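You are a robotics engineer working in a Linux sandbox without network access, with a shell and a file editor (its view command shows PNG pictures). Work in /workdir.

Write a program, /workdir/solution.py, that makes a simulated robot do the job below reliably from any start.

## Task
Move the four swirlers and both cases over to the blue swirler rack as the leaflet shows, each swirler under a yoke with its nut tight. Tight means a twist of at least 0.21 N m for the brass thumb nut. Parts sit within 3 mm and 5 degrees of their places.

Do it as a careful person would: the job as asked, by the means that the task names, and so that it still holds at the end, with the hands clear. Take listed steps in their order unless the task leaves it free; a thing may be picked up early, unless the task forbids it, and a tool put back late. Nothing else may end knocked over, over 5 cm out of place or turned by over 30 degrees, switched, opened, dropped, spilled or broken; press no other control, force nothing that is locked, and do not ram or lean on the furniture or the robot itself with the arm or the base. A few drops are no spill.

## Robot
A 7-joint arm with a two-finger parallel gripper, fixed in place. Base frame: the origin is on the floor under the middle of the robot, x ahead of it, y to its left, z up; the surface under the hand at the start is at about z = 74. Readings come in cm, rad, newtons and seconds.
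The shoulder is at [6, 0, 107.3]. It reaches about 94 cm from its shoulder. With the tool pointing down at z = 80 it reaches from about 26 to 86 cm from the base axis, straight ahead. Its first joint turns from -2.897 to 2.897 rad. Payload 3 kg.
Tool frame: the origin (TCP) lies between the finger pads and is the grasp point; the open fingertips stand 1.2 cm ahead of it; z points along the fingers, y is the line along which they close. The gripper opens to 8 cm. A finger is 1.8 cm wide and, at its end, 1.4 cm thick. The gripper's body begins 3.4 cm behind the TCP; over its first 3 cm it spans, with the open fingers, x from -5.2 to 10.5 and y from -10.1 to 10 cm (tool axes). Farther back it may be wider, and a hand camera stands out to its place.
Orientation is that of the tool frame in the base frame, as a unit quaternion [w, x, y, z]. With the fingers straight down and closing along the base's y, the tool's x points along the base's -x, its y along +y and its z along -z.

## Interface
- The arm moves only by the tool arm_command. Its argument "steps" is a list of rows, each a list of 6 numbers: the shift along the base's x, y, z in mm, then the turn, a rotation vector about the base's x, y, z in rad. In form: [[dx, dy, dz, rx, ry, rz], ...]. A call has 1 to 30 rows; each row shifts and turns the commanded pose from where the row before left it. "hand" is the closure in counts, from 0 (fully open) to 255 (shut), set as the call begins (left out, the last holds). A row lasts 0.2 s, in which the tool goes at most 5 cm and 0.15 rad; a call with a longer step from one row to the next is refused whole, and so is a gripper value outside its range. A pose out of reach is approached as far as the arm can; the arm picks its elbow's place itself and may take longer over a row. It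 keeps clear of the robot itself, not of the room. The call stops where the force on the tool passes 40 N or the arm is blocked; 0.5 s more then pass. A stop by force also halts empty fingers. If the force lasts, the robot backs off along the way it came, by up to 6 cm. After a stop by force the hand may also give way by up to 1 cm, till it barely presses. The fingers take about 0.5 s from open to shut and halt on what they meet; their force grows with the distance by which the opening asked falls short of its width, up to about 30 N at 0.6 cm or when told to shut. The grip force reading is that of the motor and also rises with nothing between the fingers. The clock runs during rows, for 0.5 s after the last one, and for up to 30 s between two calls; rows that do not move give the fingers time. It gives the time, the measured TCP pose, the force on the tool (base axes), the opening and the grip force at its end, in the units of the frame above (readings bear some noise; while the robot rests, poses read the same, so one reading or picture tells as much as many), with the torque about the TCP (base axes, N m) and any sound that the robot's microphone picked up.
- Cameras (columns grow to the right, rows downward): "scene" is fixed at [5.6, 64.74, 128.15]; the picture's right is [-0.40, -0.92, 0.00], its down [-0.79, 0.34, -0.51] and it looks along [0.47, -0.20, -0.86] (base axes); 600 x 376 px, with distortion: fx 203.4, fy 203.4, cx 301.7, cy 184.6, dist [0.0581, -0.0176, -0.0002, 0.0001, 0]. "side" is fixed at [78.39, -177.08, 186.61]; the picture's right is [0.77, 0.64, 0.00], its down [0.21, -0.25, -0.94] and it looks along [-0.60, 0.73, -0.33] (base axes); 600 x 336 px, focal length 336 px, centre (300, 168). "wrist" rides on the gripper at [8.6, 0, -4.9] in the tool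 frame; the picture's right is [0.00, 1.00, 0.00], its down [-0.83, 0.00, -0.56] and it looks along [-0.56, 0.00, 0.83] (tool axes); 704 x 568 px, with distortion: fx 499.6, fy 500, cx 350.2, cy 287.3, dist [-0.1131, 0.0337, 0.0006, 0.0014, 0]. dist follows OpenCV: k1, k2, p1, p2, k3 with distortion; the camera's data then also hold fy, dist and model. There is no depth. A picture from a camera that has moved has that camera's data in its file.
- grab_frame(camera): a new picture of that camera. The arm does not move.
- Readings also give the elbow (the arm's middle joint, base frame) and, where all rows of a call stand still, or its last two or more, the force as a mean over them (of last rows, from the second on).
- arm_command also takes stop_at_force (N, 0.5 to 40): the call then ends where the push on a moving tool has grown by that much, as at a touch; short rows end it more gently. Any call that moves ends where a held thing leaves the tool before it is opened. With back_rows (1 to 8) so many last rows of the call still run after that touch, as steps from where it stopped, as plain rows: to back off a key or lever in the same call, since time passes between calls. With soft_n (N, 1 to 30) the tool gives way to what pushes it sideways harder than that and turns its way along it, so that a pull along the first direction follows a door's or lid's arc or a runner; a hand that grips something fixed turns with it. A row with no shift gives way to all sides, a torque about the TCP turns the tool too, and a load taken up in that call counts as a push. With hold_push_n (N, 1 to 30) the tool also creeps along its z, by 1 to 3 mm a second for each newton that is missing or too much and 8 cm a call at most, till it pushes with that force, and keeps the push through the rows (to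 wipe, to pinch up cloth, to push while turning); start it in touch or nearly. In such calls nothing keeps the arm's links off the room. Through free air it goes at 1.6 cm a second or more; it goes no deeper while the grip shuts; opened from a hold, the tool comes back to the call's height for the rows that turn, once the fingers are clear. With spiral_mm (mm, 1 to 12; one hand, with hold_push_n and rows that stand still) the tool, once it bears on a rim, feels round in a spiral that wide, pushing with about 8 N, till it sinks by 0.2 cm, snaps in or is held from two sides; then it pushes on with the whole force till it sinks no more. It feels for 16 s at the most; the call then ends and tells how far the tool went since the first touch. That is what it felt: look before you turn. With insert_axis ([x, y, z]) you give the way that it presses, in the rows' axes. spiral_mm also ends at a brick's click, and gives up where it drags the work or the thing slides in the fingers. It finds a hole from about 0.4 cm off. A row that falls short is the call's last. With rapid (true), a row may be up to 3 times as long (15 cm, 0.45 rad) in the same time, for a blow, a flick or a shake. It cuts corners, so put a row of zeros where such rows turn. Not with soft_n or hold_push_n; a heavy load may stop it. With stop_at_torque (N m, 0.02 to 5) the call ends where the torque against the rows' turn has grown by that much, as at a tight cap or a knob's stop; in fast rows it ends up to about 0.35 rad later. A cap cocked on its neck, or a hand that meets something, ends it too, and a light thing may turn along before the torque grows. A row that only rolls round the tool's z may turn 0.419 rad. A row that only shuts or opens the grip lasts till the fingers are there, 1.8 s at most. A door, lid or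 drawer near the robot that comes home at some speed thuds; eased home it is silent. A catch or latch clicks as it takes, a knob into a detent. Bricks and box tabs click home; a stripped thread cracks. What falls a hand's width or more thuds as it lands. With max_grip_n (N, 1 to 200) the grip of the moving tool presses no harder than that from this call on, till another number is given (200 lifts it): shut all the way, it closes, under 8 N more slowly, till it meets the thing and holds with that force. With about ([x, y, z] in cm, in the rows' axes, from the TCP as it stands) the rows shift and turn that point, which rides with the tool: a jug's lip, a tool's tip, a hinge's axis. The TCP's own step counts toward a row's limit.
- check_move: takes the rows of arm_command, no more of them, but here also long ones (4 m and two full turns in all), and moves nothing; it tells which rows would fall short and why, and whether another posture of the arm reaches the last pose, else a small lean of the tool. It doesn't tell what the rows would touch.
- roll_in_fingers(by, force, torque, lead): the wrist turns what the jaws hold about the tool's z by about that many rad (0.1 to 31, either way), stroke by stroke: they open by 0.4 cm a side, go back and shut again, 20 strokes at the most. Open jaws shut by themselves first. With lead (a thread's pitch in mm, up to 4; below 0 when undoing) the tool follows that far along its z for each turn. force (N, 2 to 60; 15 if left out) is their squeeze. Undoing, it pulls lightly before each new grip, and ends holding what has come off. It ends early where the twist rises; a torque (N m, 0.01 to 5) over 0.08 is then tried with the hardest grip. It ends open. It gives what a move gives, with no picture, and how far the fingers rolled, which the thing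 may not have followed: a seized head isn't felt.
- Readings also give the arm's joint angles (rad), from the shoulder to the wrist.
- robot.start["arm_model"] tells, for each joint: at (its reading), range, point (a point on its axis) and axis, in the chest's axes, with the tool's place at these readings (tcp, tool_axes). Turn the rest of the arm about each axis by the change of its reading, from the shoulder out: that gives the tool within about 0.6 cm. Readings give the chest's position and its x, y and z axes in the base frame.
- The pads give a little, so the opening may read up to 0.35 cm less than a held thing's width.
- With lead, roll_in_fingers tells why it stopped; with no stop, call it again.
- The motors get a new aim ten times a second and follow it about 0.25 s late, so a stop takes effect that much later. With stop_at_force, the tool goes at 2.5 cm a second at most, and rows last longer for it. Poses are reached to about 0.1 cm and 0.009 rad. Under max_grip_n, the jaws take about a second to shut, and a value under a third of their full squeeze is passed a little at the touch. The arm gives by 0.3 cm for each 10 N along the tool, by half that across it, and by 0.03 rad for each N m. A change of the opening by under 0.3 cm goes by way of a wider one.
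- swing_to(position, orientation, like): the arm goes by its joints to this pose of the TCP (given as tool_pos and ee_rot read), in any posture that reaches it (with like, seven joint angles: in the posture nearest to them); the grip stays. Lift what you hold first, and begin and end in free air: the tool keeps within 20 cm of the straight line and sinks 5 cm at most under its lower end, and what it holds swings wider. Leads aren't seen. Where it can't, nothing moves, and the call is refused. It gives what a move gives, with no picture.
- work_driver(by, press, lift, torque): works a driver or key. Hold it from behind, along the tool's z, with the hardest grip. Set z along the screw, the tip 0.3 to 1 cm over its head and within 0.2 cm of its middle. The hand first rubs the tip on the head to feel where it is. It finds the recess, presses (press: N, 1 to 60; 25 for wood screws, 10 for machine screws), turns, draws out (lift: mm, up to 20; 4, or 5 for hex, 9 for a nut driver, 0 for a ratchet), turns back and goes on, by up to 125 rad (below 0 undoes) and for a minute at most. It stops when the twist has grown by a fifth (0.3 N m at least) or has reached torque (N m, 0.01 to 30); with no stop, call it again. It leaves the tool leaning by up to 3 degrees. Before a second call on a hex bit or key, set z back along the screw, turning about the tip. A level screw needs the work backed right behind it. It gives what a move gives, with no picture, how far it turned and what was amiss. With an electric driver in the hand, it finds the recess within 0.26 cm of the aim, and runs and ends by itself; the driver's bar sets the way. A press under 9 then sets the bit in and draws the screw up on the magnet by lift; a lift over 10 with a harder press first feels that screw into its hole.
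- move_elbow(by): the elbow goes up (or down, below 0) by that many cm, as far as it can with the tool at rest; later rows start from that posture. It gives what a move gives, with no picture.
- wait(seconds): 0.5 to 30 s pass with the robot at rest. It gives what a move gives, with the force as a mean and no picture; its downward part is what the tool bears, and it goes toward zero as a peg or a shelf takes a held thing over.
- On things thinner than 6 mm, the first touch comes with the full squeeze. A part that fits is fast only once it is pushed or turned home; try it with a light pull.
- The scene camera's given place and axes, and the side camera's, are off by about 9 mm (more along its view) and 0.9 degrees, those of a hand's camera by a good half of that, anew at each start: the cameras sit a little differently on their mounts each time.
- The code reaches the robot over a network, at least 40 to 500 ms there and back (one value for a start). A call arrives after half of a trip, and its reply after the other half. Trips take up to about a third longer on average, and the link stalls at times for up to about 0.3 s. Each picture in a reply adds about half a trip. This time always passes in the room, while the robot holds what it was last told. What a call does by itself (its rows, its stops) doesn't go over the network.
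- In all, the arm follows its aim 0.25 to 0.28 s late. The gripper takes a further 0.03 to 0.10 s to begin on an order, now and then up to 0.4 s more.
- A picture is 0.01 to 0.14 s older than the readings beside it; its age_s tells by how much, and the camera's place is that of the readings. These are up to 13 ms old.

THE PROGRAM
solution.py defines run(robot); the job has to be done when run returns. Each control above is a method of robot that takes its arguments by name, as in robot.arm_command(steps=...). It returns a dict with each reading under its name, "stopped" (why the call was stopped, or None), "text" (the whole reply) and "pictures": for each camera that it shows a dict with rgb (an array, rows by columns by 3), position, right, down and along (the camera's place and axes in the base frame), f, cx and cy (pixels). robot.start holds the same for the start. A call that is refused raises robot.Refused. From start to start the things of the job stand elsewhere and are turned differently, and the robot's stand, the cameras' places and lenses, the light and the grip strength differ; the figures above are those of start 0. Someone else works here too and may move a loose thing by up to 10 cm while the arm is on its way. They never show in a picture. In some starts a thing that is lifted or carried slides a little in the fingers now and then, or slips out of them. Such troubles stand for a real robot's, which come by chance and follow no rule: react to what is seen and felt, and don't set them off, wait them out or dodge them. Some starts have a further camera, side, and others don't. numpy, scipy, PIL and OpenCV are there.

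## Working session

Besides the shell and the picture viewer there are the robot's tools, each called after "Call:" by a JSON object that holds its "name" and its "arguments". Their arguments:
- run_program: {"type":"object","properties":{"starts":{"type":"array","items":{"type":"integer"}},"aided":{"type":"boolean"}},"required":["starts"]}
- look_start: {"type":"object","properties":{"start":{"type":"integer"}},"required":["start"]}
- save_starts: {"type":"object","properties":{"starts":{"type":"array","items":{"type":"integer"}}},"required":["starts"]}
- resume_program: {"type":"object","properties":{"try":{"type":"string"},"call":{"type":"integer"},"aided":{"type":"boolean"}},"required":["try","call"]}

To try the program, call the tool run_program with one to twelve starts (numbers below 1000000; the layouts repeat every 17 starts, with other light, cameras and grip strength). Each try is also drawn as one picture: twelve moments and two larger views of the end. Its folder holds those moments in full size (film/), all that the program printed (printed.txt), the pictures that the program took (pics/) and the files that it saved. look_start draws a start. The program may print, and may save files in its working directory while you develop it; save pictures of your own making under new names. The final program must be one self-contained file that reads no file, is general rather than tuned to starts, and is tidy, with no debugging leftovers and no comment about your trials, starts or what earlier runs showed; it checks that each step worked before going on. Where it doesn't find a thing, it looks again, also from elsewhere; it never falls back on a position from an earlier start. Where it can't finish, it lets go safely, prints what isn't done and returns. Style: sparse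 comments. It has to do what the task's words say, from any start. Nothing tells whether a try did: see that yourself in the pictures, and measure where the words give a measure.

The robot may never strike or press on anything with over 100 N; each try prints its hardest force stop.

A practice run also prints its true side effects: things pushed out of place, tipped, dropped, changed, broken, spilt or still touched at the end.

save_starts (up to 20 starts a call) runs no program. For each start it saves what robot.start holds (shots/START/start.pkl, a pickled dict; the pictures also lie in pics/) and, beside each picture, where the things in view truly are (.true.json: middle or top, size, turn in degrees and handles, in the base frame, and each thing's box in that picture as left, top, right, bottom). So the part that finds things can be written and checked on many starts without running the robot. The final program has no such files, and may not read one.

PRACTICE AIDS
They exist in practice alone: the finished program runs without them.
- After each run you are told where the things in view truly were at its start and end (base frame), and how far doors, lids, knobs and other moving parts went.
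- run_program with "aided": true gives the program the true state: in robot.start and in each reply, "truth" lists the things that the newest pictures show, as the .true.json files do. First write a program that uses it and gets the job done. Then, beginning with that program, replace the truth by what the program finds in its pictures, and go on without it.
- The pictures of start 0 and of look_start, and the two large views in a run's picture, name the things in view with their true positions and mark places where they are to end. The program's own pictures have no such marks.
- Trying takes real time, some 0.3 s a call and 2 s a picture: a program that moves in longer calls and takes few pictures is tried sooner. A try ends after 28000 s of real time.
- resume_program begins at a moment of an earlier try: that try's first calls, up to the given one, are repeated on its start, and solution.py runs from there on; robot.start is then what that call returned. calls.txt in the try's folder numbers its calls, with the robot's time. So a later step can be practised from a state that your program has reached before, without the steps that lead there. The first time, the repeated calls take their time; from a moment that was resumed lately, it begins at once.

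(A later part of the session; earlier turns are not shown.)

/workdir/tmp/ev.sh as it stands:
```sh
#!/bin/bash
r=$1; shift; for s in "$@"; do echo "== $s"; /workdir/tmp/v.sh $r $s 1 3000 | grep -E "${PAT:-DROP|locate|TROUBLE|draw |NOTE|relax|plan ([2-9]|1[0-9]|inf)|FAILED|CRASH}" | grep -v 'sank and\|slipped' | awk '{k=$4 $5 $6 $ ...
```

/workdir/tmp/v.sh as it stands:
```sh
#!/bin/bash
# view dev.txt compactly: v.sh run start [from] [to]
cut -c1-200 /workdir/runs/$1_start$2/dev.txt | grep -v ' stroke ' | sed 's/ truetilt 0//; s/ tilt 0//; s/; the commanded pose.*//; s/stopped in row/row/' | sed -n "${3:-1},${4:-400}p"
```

```bash
cd /workdir && ls && wc -l src/*.py && N=40 tmp/ev.sh 037 122 127
```

```text
__pycache__
build.sh
pics
runs
shots
solution.py
src
start0
tmp
  328 src/a_base.py
  307 src/b_parts.py
  147 src/c_arm.py
  237 src/d_scene.py
  361 src/e_plan.py
  482 src/f_job.py
 1862 total
== 122
229s c129 p34 DROP [-21.6 -3.4 5.63]
240s c140 p37 locate 3 0.7 | pin case [-25.9 -2.5 2.21] tilt 90 truetilt 90
240s c141 p37 plan 5.0 [66.8 1.4 77.5 0.4 -0.0 0.50] 7 | pin case [-25.9 -2.5 2.21] tilt 90
281s c167 p44 locate 3 0.8 | pin case [-35.4 -18.9 1.88]
297s c179 p47 DROP [-21.4 0.1 3.56]
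308s c190 p50 locate 3 0.7 | pin case [-24.9 0.2 2.19] tilt 91 truetilt 90
308s c191 p50 plan 4.9 [68.4 1.4 77.4 0.9 0.0 0.70] 7 | pin case [-24.9 0.2 2.19] tilt 91
342s c208 p54 NOTE heard: thud
351s c217 p57 locate 3 0.0 | pin case [-32.9 -21.1 4.40] truetilt 90
355s c220 p58 locate 4 0.0 | pin case [-32.9 -21.1 4.40] truetilt 90
359s c223 p59 locate 5 0.0 | pin case [-32.9 -21.1 4.40] truetilt 90
363s c226 p60 locate 6 0.0 | pin case [-32.9 -21.1 4.40] truetilt 90
368s c229 p61 locate 7 0.0 | pin case [-32.9 -21.1 4.40] truetilt 90
368s c229 p61 relax [0.6 0.6 1.2 2.0 -0.9 1.0 -1.62]
379s c232 p61 relaxed [0.9 -0.3 0.1 2.3 0.0 1.0 -0.04] None
421s c274 p74 DROP [21.6 -1.0 3.63]
434s c285 p77 locate 3 0.0 | pin case [-33.0 -21.0 4.40] truetilt 90
447s c288 p78 locate 4 0.0 | pin case [-33.0 -21.0 4.40] truetilt 90
452s c291 p79 locate 5 0.0 | pin case [-33.0 -21.0 4.40] truetilt 90
459s c294 p80 locate 6 0.0 | pin case [-33.0 -21.0 4.40] truetilt 90
459s c294 p80 locate 6 0.1 | target case [-29.1 -25.5 3.79] tilt 90 truetilt 20
472s c297 p81 locate 7 0.0 | pin case [-33.0 -21.0 4.40] truetilt 90
472s c297 p81 locate 7 0.1 | target case [-29.4 -25.9 2.77] tilt 88 truetilt 20
519s c336 p94 locate 3 0.0 | nut [21.7 -1.0 2.69]
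519s c336 p94 locate 3 0.7 | target case [25.3 -3.4 3.03] tilt 21 truetilt 20
530s c339 p95 locate 4 0.0 | nut [21.7 -1.0 2.69]
535s c342 p96 locate 5 0.0 | nut [21.7 -1.0 2.69]
540s c345 p97 locate 6 0.0 | nut [21.7 -1.0 2.69]
546s c348 p98 locate 7 0.0 | nut [21.7 -1.0 2.69]
564s c360 p101 DROP [21.7 -1.2 4.42]
== 127
69s c33 p12 TROUBLE the swirler or a part beside it is not where it was
82s c42 p15 locate 3 0.2 | swirler [-33.0 -23.5 2.89] tilt 131
259s c140 p38 DROP [-21.3 -0.5 4.93]
274s c151 p41 locate 3 0.7 | pin case [-24.7 -1.3 2.21] tilt 92 truetilt 90
274s c152 p41 plan 4.8 [66.9 1.4 77.4 1.1 0.0 0.90] 7 | pin case [-24.7 -1.3 2.21] tilt 92
328s c180 p49 locate 3 0.9 | pin case [-27.8 -13.1 1.88]
350s c192 p52 DROP [-21.6 -3.0 3.49]
365s c203 p55 locate 3 0.6 | pin case [-24.7 -2.9 2.12] tilt 90 truetilt 90
365s c204 p55 plan 4.8 [65.7 1.4 77.3 0.8 0.0 0.80] 7 | pin case [-24.7 -2.9 2.12] tilt 90
418s c230 p62 locate 3 0.9 | pin case [-30.4 -19.2 1.88]
478s c263 p70 DROP [21.7 -1.5 3.77]
492s c274 p73 locate 3 0.3 | target case [24.6 -1.1 3.09] tilt 165 truetilt 90
508s c277 p74 locate 4 0.5 | target case [24.5 -1.3 2.47] tilt 88 truetilt 90
520s c280 p75 locate 5 0.5 | target case [24.5 -1.3 2.47] tilt 88 truetilt 90
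534s c283 p76 locate 6 0.6 | target case [24.5 -1.1 2.20] tilt 89 truetilt 90
534s c284 p76 plan 4.8 [55.5 0.5 77.5 1.8 -0.0 -0.30] 7 | target case [24.5 -1.1 2.20] tilt 89
594s c312 p84 locate 3 0.8 | target case [35.8 -5.5 1.88]
617s c324 p87 DROP [21.0 -1.6 5.60]
633s c335 p90 locate 3 0.4 | target case [31.4 -1.2 1.94] tilt 179 truetilt 180
647s c338 p91 locate 4 0.4 | target case [31.4 -1.2 1.96] tilt 179 truetilt 180
658s c341 p92 locate 5 0.4 | target case [31.6 -1.1 2.11] tilt 174 truetilt 180
671s c344 p93 locate 6 0.3 | target case [31.5 -1.2 2.26] tilt 116 truetilt 180
685s c347 p94 locate 7 0.4 | target case [31.6 -1.2 2.11] tilt 174 truetilt 180
```

```bash
cd /workdir && cat tmp/x_dc.py && cat tmp/ev.sh tmp/v.sh build.sh
```

```text
_put = Job.put
_rg = np.random.default_rng()
def put(self, base, place, depth):
    done = self.__dict__.setdefault("done", [])
    if self.part.kind in POCKETS and depth and done.count(self.part.kind) < 2:
        done.append(self.part.kind)
        at = (np.sign(place[0, 3]) * _rg.uniform(20.8, 22.0), _rg.uniform(-4, 1), _rg.uniform(3.4, 6))
        T = place.copy(); T[:3, 3] = at
        if self.gets_to(base.T @ T @ inv(self.held)):
            dev("DROP", at)
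            self.arm.grip(8); self.arm.grip(0)
        self.check(None)
        if not self.part: raise Trouble("gone")
    return _put(self, base, place, depth)
Job.put = put
_steps = Job.steps
Job.steps = lambda self: (lambda s: s[:6] + s[-3:-1])(_steps(self))
#!/bin/bash
r=$1; shift; for s in "$@"; do echo "== $s"; /workdir/tmp/v.sh $r $s 1 3000 | grep -E "${PAT:-DROP|locate|TROUBLE|draw |NOTE|relax|plan ([2-9]|1[0-9]|inf)|FAILED|CRASH}" | grep -v 'sank and\|slipped' | awk '{k=$4 $5 $6 $7; if(k!=p&&k!=q)print; q=p; p=k}' | sed 's/ err \[[^]]*\]//; s/ dyaw.*//; s/\(\.[0-9]\)[0-9] /\1 /g' | cut -c1-130 | head -${N:-24}; done
#!/bin/bash
# view dev.txt compactly: v.sh run start [from] [to]
cut -c1-200 /workdir/runs/$1_start$2/dev.txt | grep -v ' stroke ' | sed 's/ truetilt 0//; s/ tilt 0//; s/; the commanded pose.*//; s/stopped in row/row/' | sed -n "${3:-1},${4:-400}p"
#!/bin/bash
cd /workdir
if [ "$1" = final ]; then cat src/[a-z]_*.py | grep -v '^ *dev(' > solution.py; else cat src/[a-z]_*.py $1 tmp/dev.py > solution.py; fi
python3 -m py_compile solution.py && wc -l solution.py
```

```bash
cd /workdir && cat src/a_base.py
```

```text
"""Loads the swirler rack: swirlers, yokes, nuts, cases. Lengths are in cm, poses are 4x4 matrices."""
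import copy
import itertools
from contextlib import suppress
from functools import cached_property, partial

import cv2
import numpy as np
from scipy.optimize import least_squares
from scipy.sparse.csgraph import dijkstra
from scipy.spatial.transform import Rotation

TABLE_Z = 74.0
SHOULDER = np.array([6.0, 0.0, 107.3])
CAMERA = np.array([8.6, 0.0, -4.9])

# The rack's frame lies on the table: x runs from the red pocket to the white one, y to the studs.
SEATS = (10.2, 3.4, -3.4, -10.2)
POCKETS = {"pin case": -17.2, "target case": 17.2}
POST_Y, PLATE_Z, POST_Z, YOKE_Z, THREAD_Z, STUD_Z = 5.2, 1.5, 4.5, 5.5, 6.2, 6.9
DOTS = np.array([[x, side * POST_Y + 0.3 * (-1) ** i, 2.75] for side in (-1, 1)
                 for i, x in enumerate((-12.4, -7.6, -6.0, -0.8, 1.0, 6.8, 12.4))])


class Trouble(Exception):
    """A step did not work."""


# ---------------------------------------------------------------- geometry

def pose(at=(0, 0, 0), turn=(0, 0, 0)):
    T = np.eye(4)
    T[:3, :3] = Rotation.from_rotvec(np.array(turn, float)).as_matrix()
    T[:3, 3] = at
    return T


def level(x=0.0, y=0.0, z=0.0, yaw=0.0):
    return pose((x, y, z), (0, 0, yaw))


UP = np.array([0.0, 0.0, 1.0])
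DOWN = pose(turn=(0, np.pi, 0))
inv = np.linalg.inv
norm = np.linalg.norm


def apply(T, points):
    return np.asarray(points, float) @ T[:3, :3].T + T[:3, 3]


def nudged(T, shift=(0, 0, 0), turn=(0, 0, 0)):
    """T shifted, and turned about its own origin, in the base's axes."""
    N = pose(turn=turn) @ T
    N[:3, 3] = T[:3, 3] + shift
    return N


def turn_between(A, B):
    return Rotation.from_matrix(B[:3, :3] @ A[:3, :3].T).as_rotvec()


def apart(A, B):
    return norm(A[:2, 3] - B[:2, 3])


def wrap(angle, period=2 * np.pi):
    return (angle + period / 2) % period - period / 2


def yaw_of(T):
    return np.arctan2(T[1, 0] - T[0, 1], T[0, 0] + T[1, 1])


def tilt_of(T):
    return np.arccos(np.clip(T[2, 2], -1, 1))


def bearing(point):
    return np.arctan2(point[1] - SHOULDER[1], point[0] - SHOULDER[0])


def span(low, high, step):
    return np.linspace(low, high, int(np.ceil((high - low) / step - 1e-6)) + 1)


def lattice(*axes):
    return np.stack(np.meshgrid(*axes, indexing="ij"), -1).reshape(-1, len(axes)).astype(float)


def unit(vectors):
    return vectors / (norm(vectors, axis=-1, keepdims=True) + 1e-9)


def square(half, step):
    return lattice(span(-half, half, step), span(-half, half, step), [0])


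def finger(opening, side):
    """Points of one finger in the tool's frame."""
    x, share, z = lattice(span(-0.9, 0.9, 0.6), (0, 0.5, 1), span(-3.4, 1.2, 0.5)).T
    inner, outer = (np.interp(z, (-2.8, -0.7, 1.2), ys) for ys in ((1, 0, 0), (2.7, 1.55, 1.4)))
    return np.c_[x, side * (opening / 2 + inner + share * (outer - inner)), z]


# ---------------------------------------------------------------- pictures

def sample(image, uv):
    flat = np.asarray(uv, np.float32).reshape(-1, 2)
    rows = np.resize(flat, (len(flat) // 1024 + 1, 1024, 2))
    out = cv2.remap(image, rows, None, cv2.INTER_LINEAR, borderMode=cv2.BORDER_CONSTANT)
    return out.reshape(-1, *image.shape[2:])[:len(flat)].reshape(*np.shape(uv)[:-1], *image.shape[2:])


class Shot:
    """A picture with its camera; mount corrects the camera's given place."""

    def __init__(self, data, mount=np.eye(4), tool=None, opening=8.0):
        self.rgb = np.asarray(data["rgb"], np.float32)
        self.given = pose(data["position"])
        axes = np.array([data["right"], data["down"], data["along"]], float).T
        self.given[:3, :3] = Rotation.from_matrix(axes).as_matrix()
        self.T = self.given @ mount
        self.focal = np.array([data["f"], data.get("fy", data["f"])], float)
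        self.centre = np.array([data["cx"], data["cy"]], float)
        self.dist = np.array(data.get("dist", np.zeros(5)), float)
        self.tool, self.opening = tool, opening

    def project(self, points, T=None):
        T = self.T if T is None else T
        q = (np.asarray(points) - T[:3, 3]) @ T[:3, :3]
        depth = np.maximum(q[..., 2], 0.5)
        x, y = q[..., 0] / depth, q[..., 1] / depth
        k1, k2, p1, p2, k3 = self.dist
        r = np.minimum(x * x + y * y, 3.0)
        gain = 1 + r * (k1 + r * (k2 + r * k3)) + 2 * (p1 * y + p2 * x)
        return np.stack([x * gain + p2 * r, y * gain + p1 * r], -1) * self.focal + self.centre

    def on_plane(self, uv, z):
        flat = (np.reshape(uv, (-1, 1, 2)) - self.centre) / self.focal
        flat = cv2.undistortPoints(flat, np.eye(3), self.dist).reshape(-1, 2)
        rays = np.c_[flat, np.ones(len(flat))] @ self.T[:3, :3].T
        return self.T[:3, 3] + rays * (z - self.T[2, 3]) / np.minimum(rays[:, 2:], -0.05)

    def outline(self, points):
        mask = np.zeros(self.rgb.shape[:2], np.uint8)
        uv = np.clip(self.project(points), -5000, 5000).astype(np.int32)
        return cv2.fillConvexPoly(mask, cv2.convexHull(uv), 1)

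    @cached_property
    def blue(self):
        red, green, blue = cv2.split(cv2.GaussianBlur(self.rgb, (0, 0), 0.7))
        return np.clip(((blue - np.maximum(red, green)) / (blue + 10) - 0.2) / 0.25, 0, 1)

    @cached_property
    def dots(self):
        """Middles of the small light spots that have blue all round them."""
        red = cv2.GaussianBlur(self.rgb[..., 0], (0, 0), 0.7)
        ground = cv2.morphologyEx(red, cv2.MORPH_OPEN, np.ones((27, 27), np.uint8))
        _, labels, stats, _ = cv2.connectedComponentsWithStats((red > 1.4 * ground + 28).astype(np.uint8))
        found = []
        for i, (x, y, w, h, area) in enumerate(stats):
            inside = 5 <= x <= red.shape[1] - w - 5 and 5 <= y <= red.shape[0] - h - 5
            if not (inside and 8 <= area <= 700 and area > 0.55 * w * h and max(w, h) < 2.3 * min(w, h)):
                continue
            box = np.s_[y - 5:y + h + 5, x - 5:x + w + 5]
            away = cv2.distanceTransform((labels[box] != i).astype(np.uint8), cv2.DIST_L2, 3)
            rim = (away > 2.5) & (away < 4.5)
            if np.mean(self.blue[box][rim] > 0.15) > 0.95:
                weight = np.clip(red[box] - np.median(red[box][rim]) - 5, 0, None) * (away <= 2.5) + 1e-9
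                rows, columns = np.mgrid[box]
                found.append([np.average(columns, weights=weight), np.average(rows, weights=weight)])
        return np.reshape(found, (-1, 2))

    @cached_property
    def free(self):
        """1 where the fingers don't block the view."""
        mask = np.pad(np.ones(np.subtract(self.rgb.shape[:2], 8), np.uint8), 4)
        for side in (-1, 1):
            covered = self.outline(apply(self.tool, finger(self.opening, side)))
            mask[cv2.dilate(covered, np.ones((9, 9), np.uint8)) > 0] = 0
        return mask

    @cached_property
    def slopes(self):
        smooth = cv2.GaussianBlur(self.rgb, (0, 0), 0.9)
        return cv2.Scharr(smooth, -1, 1, 0) / 32, cv2.Scharr(smooth, -1, 0, 1) / 32

    @cached_property
    def faint(self):
        """The least slope that counts as an edge."""
        return 0.8 + 2.2 * np.percentile(norm(self.slopes[0][::3, ::3], axis=2), 40)

    @cached_property
    def edge_gaps(self):
        """For each of eight directions, every pixel's distance from an edge that faces that way."""
        dx, dy = self.slopes
        edges = cv2.Canny((50 * dx).astype(np.int16), (50 * dy).astype(np.int16),
                          30 * self.faint, 60 * self.faint, L2gradient=True) > 0
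        facing = np.arctan2(2 * (dx * dy).sum(2), (dx * dx - dy * dy).sum(2)) / 2
        others = [~edges | (abs(wrap(facing - k * np.pi / 8, np.pi)) > 0.4) for k in range(8)]
        return np.array([cv2.distanceTransform(mask.astype(np.uint8), cv2.DIST_L2, 3) for mask in others])

    def across(self, points, tangents):
        """Pixels of edge points and the directions across the edges there."""
        uv = self.project(points)
        along = self.project(points + 0.01 * tangents) - uv
        return uv, unit(along[:, ::-1] * [1, -1])

    def find_edges(self, uv, normals, reach):
        """How far along each normal the likeliest edge lies, and how sure it is."""
        steps = np.arange(-np.ceil(reach) - 0.5, np.ceil(reach) + 0.6, 0.5)
        dx, dy = (sample(slope, uv[:, None] + steps[:, None] * normals[:, None]) for slope in self.slopes)
        nx, ny = normals.T[:, :, None, None]
        slope, askew = norm(dx * nx + dy * ny, axis=2), norm(dx * ny - dy * nx, axis=2)[:, 1:-1]
        before, here, after = slope[:, :-2], slope[:, 1:-1], slope[:, 2:]
        peak = (here > before) & (here >= after) & (here > self.faint) & (askew < 0.6 * here)
        sure = peak * here / (here + 2 * self.faint)
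        offset = steps[1:-1] + 0.25 * (after - before) / np.maximum(2 * here - before - after, 1e-6) * peak
        best = np.arange(len(uv)), (sure * np.exp(-(offset / reach) ** 2)).argmax(1)
        return offset[best], sure[best]

    def colours(self, table):
        """For each kind of part, 1 where the picture has its colour; table is the table's colour."""
        red, green, blue = cv2.split((cv2.GaussianBlur(self.rgb, (0, 0), 1.2) + 1) / np.float32(table))
        grey = (blue > 1.035 * red) & (blue < 1.45 * red) & (green < 1.17 * red) & (green > 0.9 * red)
        masks = {"swirler": grey & (red < 1.1) | (red < 0.55) & (abs(blue - red) < 0.25 * red),
                 "yoke": grey & (red < 0.58),
                 "nut": (blue < 0.76 * green) & (green > 0.6 * red) & (green < 1.15 * red),
                 "pin case": (green < 0.58 * red) & (blue > 0.72 * green) & (blue < 0.7 * red),
                 "target case": grey & (red > 0.6) | (self.rgb.min(2) > 245),
                 "pot": (red < 0.45) & (abs(blue - red) < 0.25 * red),
                 "table": (abs(blue / red - 0.94) < 0.1) & (abs(green / red - 0.98) < 0.05) & (red > 0.5)}
        return {kind: np.float32(mask) for kind, mask in masks.items()}


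# ---------------------------------------------------------------- the rack

def rack_guesses(shot):
    """(score, place) for the blue patches of the rack's size within reach."""
    axis = np.arange(-100.0, 101.0)
    cells = lattice(axis, axis, [TABLE_Z + 2])
    plan = sample(shot.blue, shot.project(cells)).reshape(len(axis), -1)
    x, y = np.mgrid[-26:27, -26:27]
    score = np.zeros_like(plan)
    for yaw in np.arange(0, np.pi, np.pi / 24):
        c, s = np.cos(yaw), np.sin(yaw)
        out = np.maximum(abs(c * x + s * y) - 20.5, abs(c * y - s * x) - 6.4)
        body, around = out < 0, (out > 1) & (out < 5)
        score = np.maximum(score, cv2.filter2D(plan, -1, body / body.sum() - 2 * around / around.sum()))
    score = score.ravel() * (norm(cells[:, :2] - SHOULDER[:2], axis=1) < 85)
    guesses = []
    while score.max() > 0.12 and len(guesses) < 2:
        place = cells[score.argmax()]
        guesses.append((score.max(), place))
        score[norm(cells - place, axis=1) < 25] = 0
    return guesses


def pair_dots(shot, rack, within):
    """Those of the rack's dots that the shot shows near their places, with their pixels."""
    if not len(shot.dots):
        return DOTS[:0], shot.dots
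    seen = shot.on_plane(shot.dots, rack[2, 3] + DOTS[0, 2])
    gaps = norm(apply(rack, DOTS)[:, None] - seen, axis=2)
    near = gaps.min(1) < within
    return DOTS[near], shot.dots[gaps.argmin(1)[near]]


def lay_over(model, seen, z):
    """The level pose that best takes the model's points to the seen ones."""
    a, b = model[:, :2] @ [1, 1j], seen[:, :2] @ [1, 1j]
    yaw = np.angle(np.vdot(a - a.mean(), b - b.mean()))
    at = b.mean() - a.mean() * np.exp(1j * yaw)
    return level(at.real, at.imag, z, yaw)


def fit_rack(shot, rack, steps):
    """The rack's pose from its dots, paired ever more closely, and the number of them."""
    for within in steps:
        model, uv = pair_dots(shot, rack, within)
        if len(model) < 3:
            return rack, 0
        rack = lay_over(model, shot.on_plane(uv, rack[2, 3] + DOTS[0, 2]), rack[2, 3])
    return rack, len(model)


def match_rack(shot, z, within):
    """The rack's pose from its pattern of dots, wherever it is in the shot, or None."""
    if len(shot.dots) < 8:
        return None
    seen = shot.on_plane(shot.dots, z + DOTS[0, 2])
    lengths = norm(seen[:, None] - seen, axis=2)
    tries = []
    for pair in itertools.combinations(DOTS, 2):
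        length = norm(pair[0] - pair[1])
        for ends in np.argwhere(abs(lengths - length) < within) if 10 < length < 16 else ():
            rack = lay_over(np.array(pair), seen[ends], z)
            gaps = norm(apply(rack, DOTS)[:, None] - seen, axis=2).min(1)
            if apply(inv(rack), SHOULDER)[1] < 0:
                tries.append((np.minimum(gaps, 1.5 * within).sum(), rack))
    if not tries:
        return None
    rack, count = fit_rack(shot, min(tries, key=lambda t: t[0])[1], (1.5 * within, within))
    return rack if count >= 8 else None


def calibrate(shots, rack):
    """The hand camera's error on its mount and the rack's pose, from the dots in several views, or None."""
    owns = [match_rack(shot, rack[2, 3], 0.6) for shot in shots]
    pairs = [pair_dots(shot, own, 0.6) if own is not None and apart(own, rack) < 3 else pair_dots(shot, rack, 0)
             for shot, own in zip(shots, owns)]

    def misses(x):
        mount, T, jitter = pose(x[:3], x[3:6]), level(*x[6:10]), x[10:].reshape(-1, 2, 3)
        pixels = [shot.project(apply(T, model), shot.given @ mount @ pose(0.01 * shift, 0.0003 * turn)) - uv
                  for shot, (model, uv), (shift, turn) in zip(shots, pairs, jitter)]
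        return np.r_[x[:3] / 0.5, x[3:6] / 0.01, x[10:], np.concatenate(pixels).ravel() / 0.1]

    x = np.r_[np.zeros(6), rack[:3, 3], yaw_of(rack), np.zeros(6 * len(shots))]
    for scale, within in ((100, 0.4), (20, 0.2), (3, 0.1), (3, 0.1)):
        x = least_squares(misses, x, loss="soft_l1", f_scale=scale, x_scale="jac", max_nfev=25).x
        mount, rack = pose(x[:3], x[3:6]), level(*x[6:10])
        for shot in shots:
            shot.T = shot.given @ mount
        pairs = [pair_dots(shot, rack, within) for shot in shots]
    sound = sum(len(uv) >= 6 for _, uv in pairs) >= 5 and np.median(abs(misses(x))) < 3 and abs(x[10:]).max() < 12
    return (mount, rack) if sound else None
```

```bash
cd /workdir && cat src/b_parts.py src/c_arm.py
```

```text
# ---------------------------------------------------------------- shapes

def block(half_x, half_y, foot, top, x=0.0, y=0.0):
    return x, y, half_x, half_y, 0.0, foot, top


def disc(radius, foot, top, x=0.0, y=0.0):
    return x, y, 0.0, 0.0, radius, foot, top


def beyond(a, b):
    return np.hypot(np.maximum(a, 0), np.maximum(b, 0)) + np.minimum(np.maximum(a, b), 0)


def rim(x, y, half_x, half_y, radius, z, step):
    """Points round a level outline, and their outward normals."""
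    if radius:
        normals = np.exp(1j * span(0, 2 * np.pi, min(step / radius, 0.4))[1:])
        points = radius * normals
    else:
        sides = [(1j ** k, out + 1j * t) for k, (out, half) in enumerate([(half_x, half_y), (half_y, half_x)] * 2)
                 for t in span(0.2 - half, half - 0.2, step)]
        normals, points = np.array([(normal, normal * point) for normal, point in sides]).T
    return (np.c_[x + points.real, y + points.imag, np.full(len(points), z)],
            np.c_[normals.real, normals.imag, np.zeros(len(points))])


class Shape:
    """Upright blocks and discs, less some holes; marks are outlines drawn on it."""

    def __init__(self, solids, holes=(), marks=(), step=0.3):
        self.prisms, self.count = np.array([*solids, *holes], np.float32), len(solids)
        self.marks, self.step = marks, step
        x, y, half_x, half_y, radius, foot, top = np.array(solids).T
        self.low = np.array([(x - half_x - radius).min(), (y - half_y - radius).min(), foot.min()])
        self.high = np.array([(x + half_x + radius).max(), (y + half_y + radius).max(), top.max()])
        self.middle = (self.low + self.high) / 2

    def distance(self, points, within=np.inf):
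        """Signed distance from the surface; above within it is only a lower bound."""
        gaps = np.maximum(self.low - points, points - self.high).max(-1)
        near = gaps < within
        px, py, pz = np.float32(points[near].T[..., None])
        x, y, half_x, half_y, radius, foot, top = self.prisms.T
        each = beyond(beyond(abs(px - x) - half_x, abs(py - y) - half_y) - radius, np.maximum(foot - pz, pz - top))
        gaps[near] = np.maximum(each[:, :self.count].min(1), -each[:, self.count:].min(1, initial=np.inf))
        return gaps

    @cached_property
    def inside(self):
        points = lattice(*(span(low + 0.2, high - 0.2, 2 * self.step) for low, high in zip(self.low, self.high)))
        return points[self.distance(points) < -0.15]

    @cached_property
    def stencils(self):
        """Filters that answer to the shape's plan, turned in steps, on a half-centimetre grid."""
        axis = np.arange(-9, 9.1, 0.5)
        cells = lattice(axis, axis, [0.4 * self.high[2]]).reshape(len(axis), -1, 3)
        plans = [self.distance(apply(level(yaw=yaw), cells)) for yaw in np.arange(0, np.pi, np.pi / 18)]
        masks = [(plan < 0.1, (plan > 0.7) & (plan < 2.2)) for plan in plans]
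        return [body / body.sum() - around / around.sum() for body, around in masks]

    @cached_property
    def creases(self):
        """Rows of point, tangent and outward direction along the sharp edges and marks."""
        rows = []
        for *plan, foot, top in self.prisms:
            for z in (foot, top):
                points, normals = rim(*plan, z, self.step)
                ways = np.array([a * normals + b * UP for a in (-1, 1) for b in (-1, 1)])
                solid = self.distance(points + 0.02 * ways) < 0
                outward = -(ways * solid[..., None]).sum(0)
                rows += list(np.stack([points, np.cross(UP, normals), outward], 1)[solid.sum(0) % 2 == 1])
            x, y, half_x, half_y, radius = plan
            for a, b, z in () if radius else lattice((-1, 1), (-1, 1), span(foot, top, self.step)[1:-1]):
                rows.append([(x + a * half_x, y + b * half_y, z), UP, (a, b, 0)])
        for *plan, _, top in self.marks:
            rows += [[point, np.cross(UP, normal), UP] for point, normal in zip(*rim(*plan, top, self.step))]
        return np.array(rows)

    def edges(self, eye):
        """Points and tangents of the edges that can be seen from eye."""
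        rows = [self.creases]
        for x, y, _, _, radius, foot, top in self.prisms[:self.count]:
            toward = complex(eye[0] - x, eye[1] - y)
            for side in (-1, 1) if 0 < radius < 0.7 * abs(toward) else ():
                out = np.exp(1j * (np.angle(toward) + side * np.arccos(radius / abs(toward))))
                rows.append([[(x + radius * out.real, y + radius * out.imag, z), UP, (out.real, out.imag, 0)]
                             for z in span(foot + 0.15, top - 0.15, self.step)])
        points, tangents, outward = np.concatenate(rows).transpose(1, 0, 2)
        seen = ~self.hides(points + 0.015 * outward, eye)
        return points[seen], tangents[seen]

    def hides(self, points, eye, depth=0.0):
        way = points + np.geomspace(0.05, 12, 22)[:, None, None] * unit(eye - points)
        return (self.distance(way, 0) < -depth).any(0)


CASE = [block(3, 1.7, 0, 1), block(3.41, 2.11, 0.15, 3.3), block(3.46, 2.16, 3.13, 3.75)]
SHAPES = {
    "swirler": Shape([disc(2.4, 0, 2.8), disc(1.28, 1, 6.17)], [disc(0.84, -1, 6.171)], [disc(2.12, 2.8, 2.8)]),
    "yoke": Shape([disc(1.9, 0, 1), block(POST_Y, 0.63, 0, 1), disc(1, 0, 1, -POST_Y), disc(1, 0, 1, POST_Y)],
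                  [disc(radius, -0.001, 1.001, x) for radius, x in ((1.42, 0), (0.54, -POST_Y), (0.54, POST_Y))]),
    "nut": Shape([disc(1.355, 0.53, 1.6), disc(0.8, 0, 1)], [disc(0.46, -0.001, 1.601)], step=0.15),
    "pin case": Shape(CASE, marks=[block(0.68, 1.85, 3.8, 3.8)]),
    "target case": Shape(CASE, marks=[block(0.68, 1.85, 3.8, 3.8)]),
}
RACK = Shape([block(20.5, 6.4, 0, PLATE_Z)] + [block(13.3, 1, 0, 2.7, 0, y) for y in (-POST_Y, POST_Y)]
             + [block(2.68, 3.98, 0, 2.5, x) for x in POCKETS.values()]
             + [prism for x in SEATS for prism in (disc(2.9, 0, 2.5, x), disc(0.8, 0, POST_Z, x, -POST_Y),
                                                   disc(0.8, 0, POST_Z, x, POST_Y), disc(0.4, 0, 6, x, -POST_Y),
                                                   disc(0.4, 0, STUD_Z, x, POST_Y))],
             [block(2.28, 3.58, PLATE_Z, 2.6, x) for x in POCKETS.values()]
             + [disc(2.5, PLATE_Z, 2.6, x) for x in SEATS])
# The riser under the leaflet and the wall behind it, in the rack's frame.
BACKDROP = Shape([block(22.3, 10, 0, 4.15, 0, 20.2), block(100, 5, 0, 100, 0, 34.8)])
LEAFLET = Shape([block(21, 14.85, -0.2, 0, 0, 14.85)], marks=[block(20, 13.85, 0, 0, 0, 14.85)], step=0.8)
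LEAFLET_ROOM = Shape([block(21.1, 15, -1.2, 0.1, 0, 14.85)])
POT_FOOT, POT = Shape([disc(4, 0, 1)]), Shape([disc(5, 0, 10.5)])
PEDESTAL = Shape([disc(12.5, 0, 125, SHOULDER[0])])

COUNTS = {"swirler": 4, "yoke": 4, "nut": 4, "pin case": 1, "target case": 1}
# The word on each case, with its width and height in steps of 0.03 cm.
LETTERING = {"pin case": ("PINS", (103, 32)), "target case": ("TARGETS", (109, 17))}
ROUND, GREY = {"swirler", "nut"}, {"swirler", "yoke", "target case"}
QUARTER = np.pi / 2


class Body:
    def __init__(self, shape, T, kind=None, score=0.0):
        self.shape, self.T, self.kind, self.score = shape, T, kind, score
        self.place = None

    @property
    def placed(self):
        return self.place is not None

    @property
    def points(self):
        return apply(self.T, self.shape.creases[:, 0])

    @property
    def middle(self):
        return apply(self.T, self.shape.middle)

    def distance(self, points, within=np.inf):
        return self.shape.distance(apply(inv(self.T), points), within)

    def silhouette(self, shot):
        return np.max([shot.outline(apply(self.T, np.r_[rim(*plan, foot, 1)[0], rim(*plan, top, 1)[0]]))
                       for *plan, foot, top in self.shape.prisms[:self.shape.count]], axis=0)


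# ---------------------------------------------------------------- finding parts

ON_TABLE = np.array([1.0, 1.0, 0, 0, 0, 0.2])
ANYHOW = np.array([0.5, 0.5, 0.5, 0.2, 0.2, 0.2])


def hidden(points, eye, bodies):
    behind = np.zeros(len(points), bool)
    for body in bodies:
        into = inv(body.T)
        behind[~behind] = body.shape.hides(apply(into, points[~behind]), apply(into, eye), 0.05)
    return behind


def in_view(shot, points, others):
    seen = sample(shot.free, shot.project(points)) > 0
    seen[seen] = ~hidden(points[seen], shot.T[:3, 3], others)
    return seen


def edges_in(shot, shape, T):
    points, tangents = shape.edges(apply(inv(T), shot.T[:3, 3]))
    return apply(T, points), tangents @ T[:3, :3].T


def pixels_per_cm(shot, T):
    return shot.focal[0] / max(apply(inv(shot.T), T[:3, 3])[2], 5)


def search(shot, shape, poses, shifts, slack=0.3):
    """The one of the poses, shifted by one of the shifts, whose edges lie nearest to the picture's."""
    best = (np.inf, poses[0])
    height, width = shot.free.shape
    for T in poses:
        points, tangents = (rows[::2] for rows in edges_in(shot, shape, T))
        if not len(points):
            continue
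        nx, ny = shot.across(points, tangents)[1].T
        facing = np.round(np.arctan2(ny, nx) * 8 / np.pi).astype(int) % 8
        u, v = np.clip(shot.project(points + shifts[:, None]).round(), 0, (width - 1, height - 1)).astype(int).T
        gaps = shot.edge_gaps[facing[:, None], v, u] / (slack * pixels_per_cm(shot, T))
        costs = np.where(shot.free[v, u], np.minimum(gaps, 1), 0.7).mean(0)
        if costs.min() < best[0]:
            best = costs.min(), nudged(T, shifts[costs.argmin()])
    return best


def fit(shots, shape, T, spread, frame=None, others=(), reach=0.3, start=None):
    """T moved onto the pictures' edges; spread tells how freely it may shift and turn in frame."""
    frame = pose(T[:3, 3]) if frame is None else frame
    own, x = inv(frame) @ T, np.zeros(6)
    if start is not None:
        T, change = start, inv(frame) @ start @ inv(own)
        x = np.r_[change[:3, 3], turn_between(np.eye(4), change)] / spread
    for share in (1, 0.7, 0.45, 0.3, 0.2):
        rows = []
        for shot in shots:
            points, tangents = edges_in(shot, shape, T)
            seen = in_view(shot, points, others)
            if seen.sum() < 12:
                continue
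            uv, normals = shot.across(points[seen], tangents[seen])
            within = max(share * reach * pixels_per_cm(shot, T), 2)
            moved = [shot.project(apply(frame @ pose(d[:3], d[3:]) @ inv(frame), points[seen]))
                     for d in 1e-4 * np.eye(6)]
            slopes = ((moved - uv) * normals).sum(2).T * 1e4 * spread
            offsets, sure = shot.find_edges(uv, normals, within)
            rows.append(np.c_[slopes, offsets + slopes @ x, sure, np.full(len(uv), within)])
        if not rows:
            break
        rows = np.concatenate(rows)
        slopes, (offsets, sure, within) = rows[:, :6], rows[:, 6:].T
        for _ in range(4):
            weights = 0.5 * sure / (1 + ((offsets - slopes @ x) / (0.4 * within)) ** 2)
            x = np.linalg.solve(slopes.T * weights @ slopes + np.eye(6), slopes.T * weights @ offsets)
        T = frame @ pose(*(x * spread).reshape(2, 3)) @ own
    return T


def likeness(shot, colour, shape, T, others=()):
    """How well the picture shows the shape at T, and the share of it that is in view, both from 0 to 1."""
    points, tangents = edges_in(shot, shape, T)
    seen, inside = in_view(shot, points, others), apply(T, shape.inside)
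    inside = inside[in_view(shot, inside, others)]
    if seen.sum() < 12 or not len(inside):
        return 0.0, 0.0
    within = max(0.06 * pixels_per_cm(shot, T), 1.3)
    uv, normals = shot.across(points[seen], tangents[seen])
    offsets, sure = shot.find_edges(uv, normals, within)
    crowding = (norm(uv[:, None] - uv, axis=2) < 0.4 * shape.step * pixels_per_cm(shot, T)).sum(1)
    coloured = min(sample(colour, shot.project(inside)).mean() / 0.6, 1)
    return np.average((sure > 0) & (abs(offsets) < within), weights=1 / crowding) * coloured, seen.mean()


def legibility(shot, kind, T):
    """Above 0 if the picture shows the word on a case at T, below 0 if it should do so but doesn't."""
    rows, columns = -span(-0.9, 0.9, 0.03), -span(-2.1, 2.1, 0.03)
    uv = shot.project(apply(T, lattice(rows, columns, [3.8]))).reshape(len(rows), -1, 2)
    if unit(apply(inv(T), shot.T[:3, 3]) - 3.8 * UP)[2] < 0.3 or sample(shot.free, uv).mean() < 0.8:
        return 0.0
    word, size = LETTERING[kind]
    ink = cv2.putText(np.zeros((90, 400), np.uint8), word, (10, 70), cv2.FONT_HERSHEY_SIMPLEX, 2, 255, 8)
    x, y, w, h = cv2.boundingRect(ink)
    ink = cv2.resize(np.float32(ink[y:y + h, x:x + w]), size, interpolation=cv2.INTER_AREA)
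    return cv2.matchTemplate(-sample(shot.rgb, uv).mean(2), ink, cv2.TM_CCOEFF_NORMED).max() - 0.4


def read_off(shots, case, axes):
    """A case's pose, turned half round about one of its axes if that agrees better with its word."""
    middle = case.shape.middle
    poses = [case.T] + [case.T @ pose(middle, np.pi * axis) @ pose(-middle) for axis in axes]
    return max(poses, key=lambda T: sum(legibility(shot, case.kind, T) for shot in shots))


def spots(shot, colour, shape, frame, half):
    """(score, point) on the plane of frame, within half of its origin, for colour patches of the shape's size."""
    xs, ys = (np.arange(-h, h + 0.1, 0.5) for h in half)
    cells = apply(frame, lattice(xs, ys, [0]))
    plan = sample(colour, shot.project(cells + shape.middle)).reshape(len(xs), -1)
    score = np.max([cv2.filter2D(plan, -1, stencil) for stencil in shape.stencils], axis=0).ravel()
    found = []
    while score.max() > 0.25 and len(found) < 8:
        found.append((score.max(), cells[score.argmax()]))
        score[norm(cells - found[-1][1], axis=1) < 4] = 0
    return found


def fill(cells, worth, shape):
    """Distinct poses in which the shape takes in the most worth from a grid of cells, the best first."""
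    def rated(at, turns):
        index = (points @ turns.as_matrix().transpose(0, 2, 1) + at[:, None] - cells[0]) / step + 0.5
        return worth[tuple(np.clip(index, 0, np.subtract(worth.shape, 1)).astype(int).T)].mean(0)

    random, step = np.random.default_rng(0), norm(cells[1] - cells[0])
    skin = shape.creases[::4, 0] - 0.15 * shape.creases[::4, 2]
    points = random.permutation(np.r_[shape.inside, skin])[:160] - shape.middle
    chances = np.maximum(worth.ravel() - 0.3, 1e-6) ** 2
    turns = Rotation.from_quat(random.normal(size=(20000, 4)))
    at = random.choice(cells, 20000, p=chances / chances.sum()) - turns.apply(random.choice(points, 20000))
    best = np.argsort(-rated(at, turns))[:120]
    for spread in np.geomspace(1, 0.1, 12):
        shifts, twists = spread * random.normal(size=(2, 4800, 3)) * (np.arange(4800)[:, None] % 40 > 0)
        at, turns = at[best.repeat(40)] + 0.6 * shifts, Rotation.from_rotvec(0.35 * twists) * turns[best.repeat(40)]
        scores = rated(at, turns)
        best = scores.reshape(120, 40).argmax(1) + 40 * np.arange(120)
    found = []
    for i in sorted(best[scores[best] > 0.2], key=lambda i: -scores[i]):
        T = pose(at[i], turns[i].as_rotvec()) @ pose(-shape.middle)
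        if all(shape.distance(apply(inv(other) @ T, shape.creases[:, 0])).max() > 0.25 * shape.high[1]
               for other in found):
            found.append(T)
            yield T


# ---------------------------------------------------------------- the arm

GIVE = np.array([0.015, 0.015, 0.03])


def tool_pose(at, yaw, lean=(0, 0)):
    """Fingers down and the hand camera looking toward yaw, then leant about the hand's own x and y."""
    return level(*at, yaw) @ pose(turn=(*lean, 0)) @ DOWN


def to_polar(T):
    """Radius, bearing, height, roll and lean of a tool pose; the roll is within the wrist's range."""
    upright = T @ DOWN
    yaw, around = yaw_of(upright), bearing(T[:3, 3])
    lean = Rotation.from_matrix((level(yaw=-yaw) @ upright)[:3, :3]).as_rotvec()
    return np.array([norm(T[:2, 3] - SHOULDER[:2]), around, T[2, 3], wrap(yaw - around - 0.78) + 0.78, *lean[:2]])


def from_polar(radius, around, z, roll, *lean):
    return tool_pose((SHOULDER[0] + radius * np.cos(around), radius * np.sin(around), z), around + roll, lean)


def between(A, B, shares, arc=False):
    a, b = to_polar(A), to_polar(B)
    poses = [from_polar(*(a + share * (b - a))) for share in shares]
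    for T, share in zip(() if arc else poses, shares):
        T[:3, 3] = A[:3, 3] + share * (B[:3, 3] - A[:3, 3])
    return poses


def rows_through(poses):
    return [np.r_[10 * (B[:3, 3] - A[:3, 3]), turn_between(A, B)].round(5).tolist()
            for A, B in zip(poses, poses[1:])]


def last_joint(tools, forearms):
    """The last joint's angle at each tool pose, for a forearm that points a given way."""
    back = -(forearms[:, None] @ tools[:, :3, :3])[:, 0]
    return np.arctan2(-back[:, 1], back[:, 0])


def closure(width):
    return int(np.clip(round(255 * (1 - width / 8)), 0, 255))


class Arm:
    """Moves the tool and keeps track of its commanded pose, the aim."""

    def __init__(self, robot):
        self.robot, self.reading = robot, robot.start
        self.aim = self.tool

    @property
    def tool(self):
        w, x, y, z = self.reading["ee_rot"]
        return pose(self.reading["tool_pos"], Rotation.from_quat([x, y, z, w]).as_rotvec())

    @property
    def opening(self):
        return self.reading["opening"]

    @property
    def force(self):
        return np.array(self.reading["contact_force"])

    def follow(self, poses, **options):
        """Runs one row for each pose; returns why it was stopped, or None."""
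        for i in range(0, len(poses), 30):
            way = [self.aim] + poses[i:i + 30]
            self.reading = self.robot.arm_command(steps=rows_through(way), **options)
            self.aim, stopped = way[-1], self.reading["stopped"]
            if not stopped and "out of reach" in self.reading["text"]:
                stopped = "the arm is at the end of its reach"
            if not stopped and "leant on" in self.reading["text"]:
                stopped = "the arm has touched something"
            if stopped:
                self.aim = self.tool
                if "row's line" in stopped:
                    line = [T for A, B in zip(way, way[1:]) for T in between(A, B, span(0, 1, 0.05))]
                    self.aim = min(line, key=lambda T: norm(T[:3, 3] - self.reading["tool_pos"]))
                return stopped
            if "hold_push_n" in options:
                self.aim = nudged(self.tool, -GIVE * self.force)
        return None

    def move(self, *goals, speed=22.0, arc=False, **options):
        """Goes through the goals, easing in and out of each."""
        poses = [self.aim]
        for goal in goals:
            fine = np.array(rows_through(between(poses[-1], goal, span(0, 1, 0.1), arc)))
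            rows = max(norm(fine[:, :3], axis=1).max() / (0.2 * speed), norm(fine[:, 3:], axis=1).max() / 0.014)
            steps = [0.5] + [1.0] * int(np.ceil(max(rows - 1.2, 0))) + [0.55, 0.15]
            poses += between(poses[-1], goal, np.cumsum(steps) / sum(steps), arc)
        return self.follow(poses[1:], **options)

    def creep(self, goal, step=0.2, **options):
        rows = max(2, int(np.ceil(norm(goal[:3, 3] - self.aim[:3, 3]) / step)),
                   int(np.ceil(norm(turn_between(self.aim, goal)) / 0.05)))
        stopped = self.follow(between(self.aim, goal, np.arange(1, rows + 1) / rows), **options)
        if not stopped and norm(self.force) < 2.5:
            drift = (self.tool - self.aim)[:3, 3]
            self.aim = nudged(self.aim, drift * (0.15 if norm(drift) < 0.25 else 0.8))
        return stopped

    def grip(self, width):
        self.follow([self.aim], hand=closure(width))

    def press(self, **options):
        self.follow([self.aim] * 6, hold_push_n=6, insert_axis=[0, 0, -1], **options)

    @property
    def cramped(self):
        joints = self.reading["joint angles"]
        return abs(joints[2]) > 1.1 or abs(joints[4]) > 1.8 or joints[5] < -0.55

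    @property
    def twist(self):
        """How far the wrist is turned about the tool's axis, out of the arm's plane."""
        tools = self.tool[None]
        return wrap(self.reading["joint angles"][6] - last_joint(tools, tools[:, :3, 3] - SHOULDER)[0])

    def raise_elbow(self):
        """Tells whether the elbow could go any higher."""
        twist = self.twist
        with suppress(self.robot.Refused):
            self.reading = self.robot.move_elbow(by=5)
        return abs(self.twist - twist) > 0.015

    def swing(self, goal):
        """Goes to a pose by the joints, into the usual posture with the elbow up, if that can be done."""
        radius, around, _, roll, *_ = to_polar(goal)
        turn = np.roll(Rotation.from_matrix(goal[:3, :3]).as_quat(), 1)
        with suppress(self.robot.Refused):
            self.reading = self.robot.swing_to(position=goal[:3, 3].tolist(), orientation=turn.tolist(),
                                               like=[around, 0.035 * (radius - 52), 0, 2.2, 0, 1.0, -roll])
            self.aim = self.tool

    def reaches(self, *goals):
        poses = [self.aim]
        for goal in goals:
            poses += between(poses[-1], goal, span(0, 1, 1 / min(10, 30 // len(goals)))[1:])
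        try:
            return "fall short" not in self.robot.check_move(steps=rows_through(poses))["text"]
        except self.robot.Refused:
            return False
```

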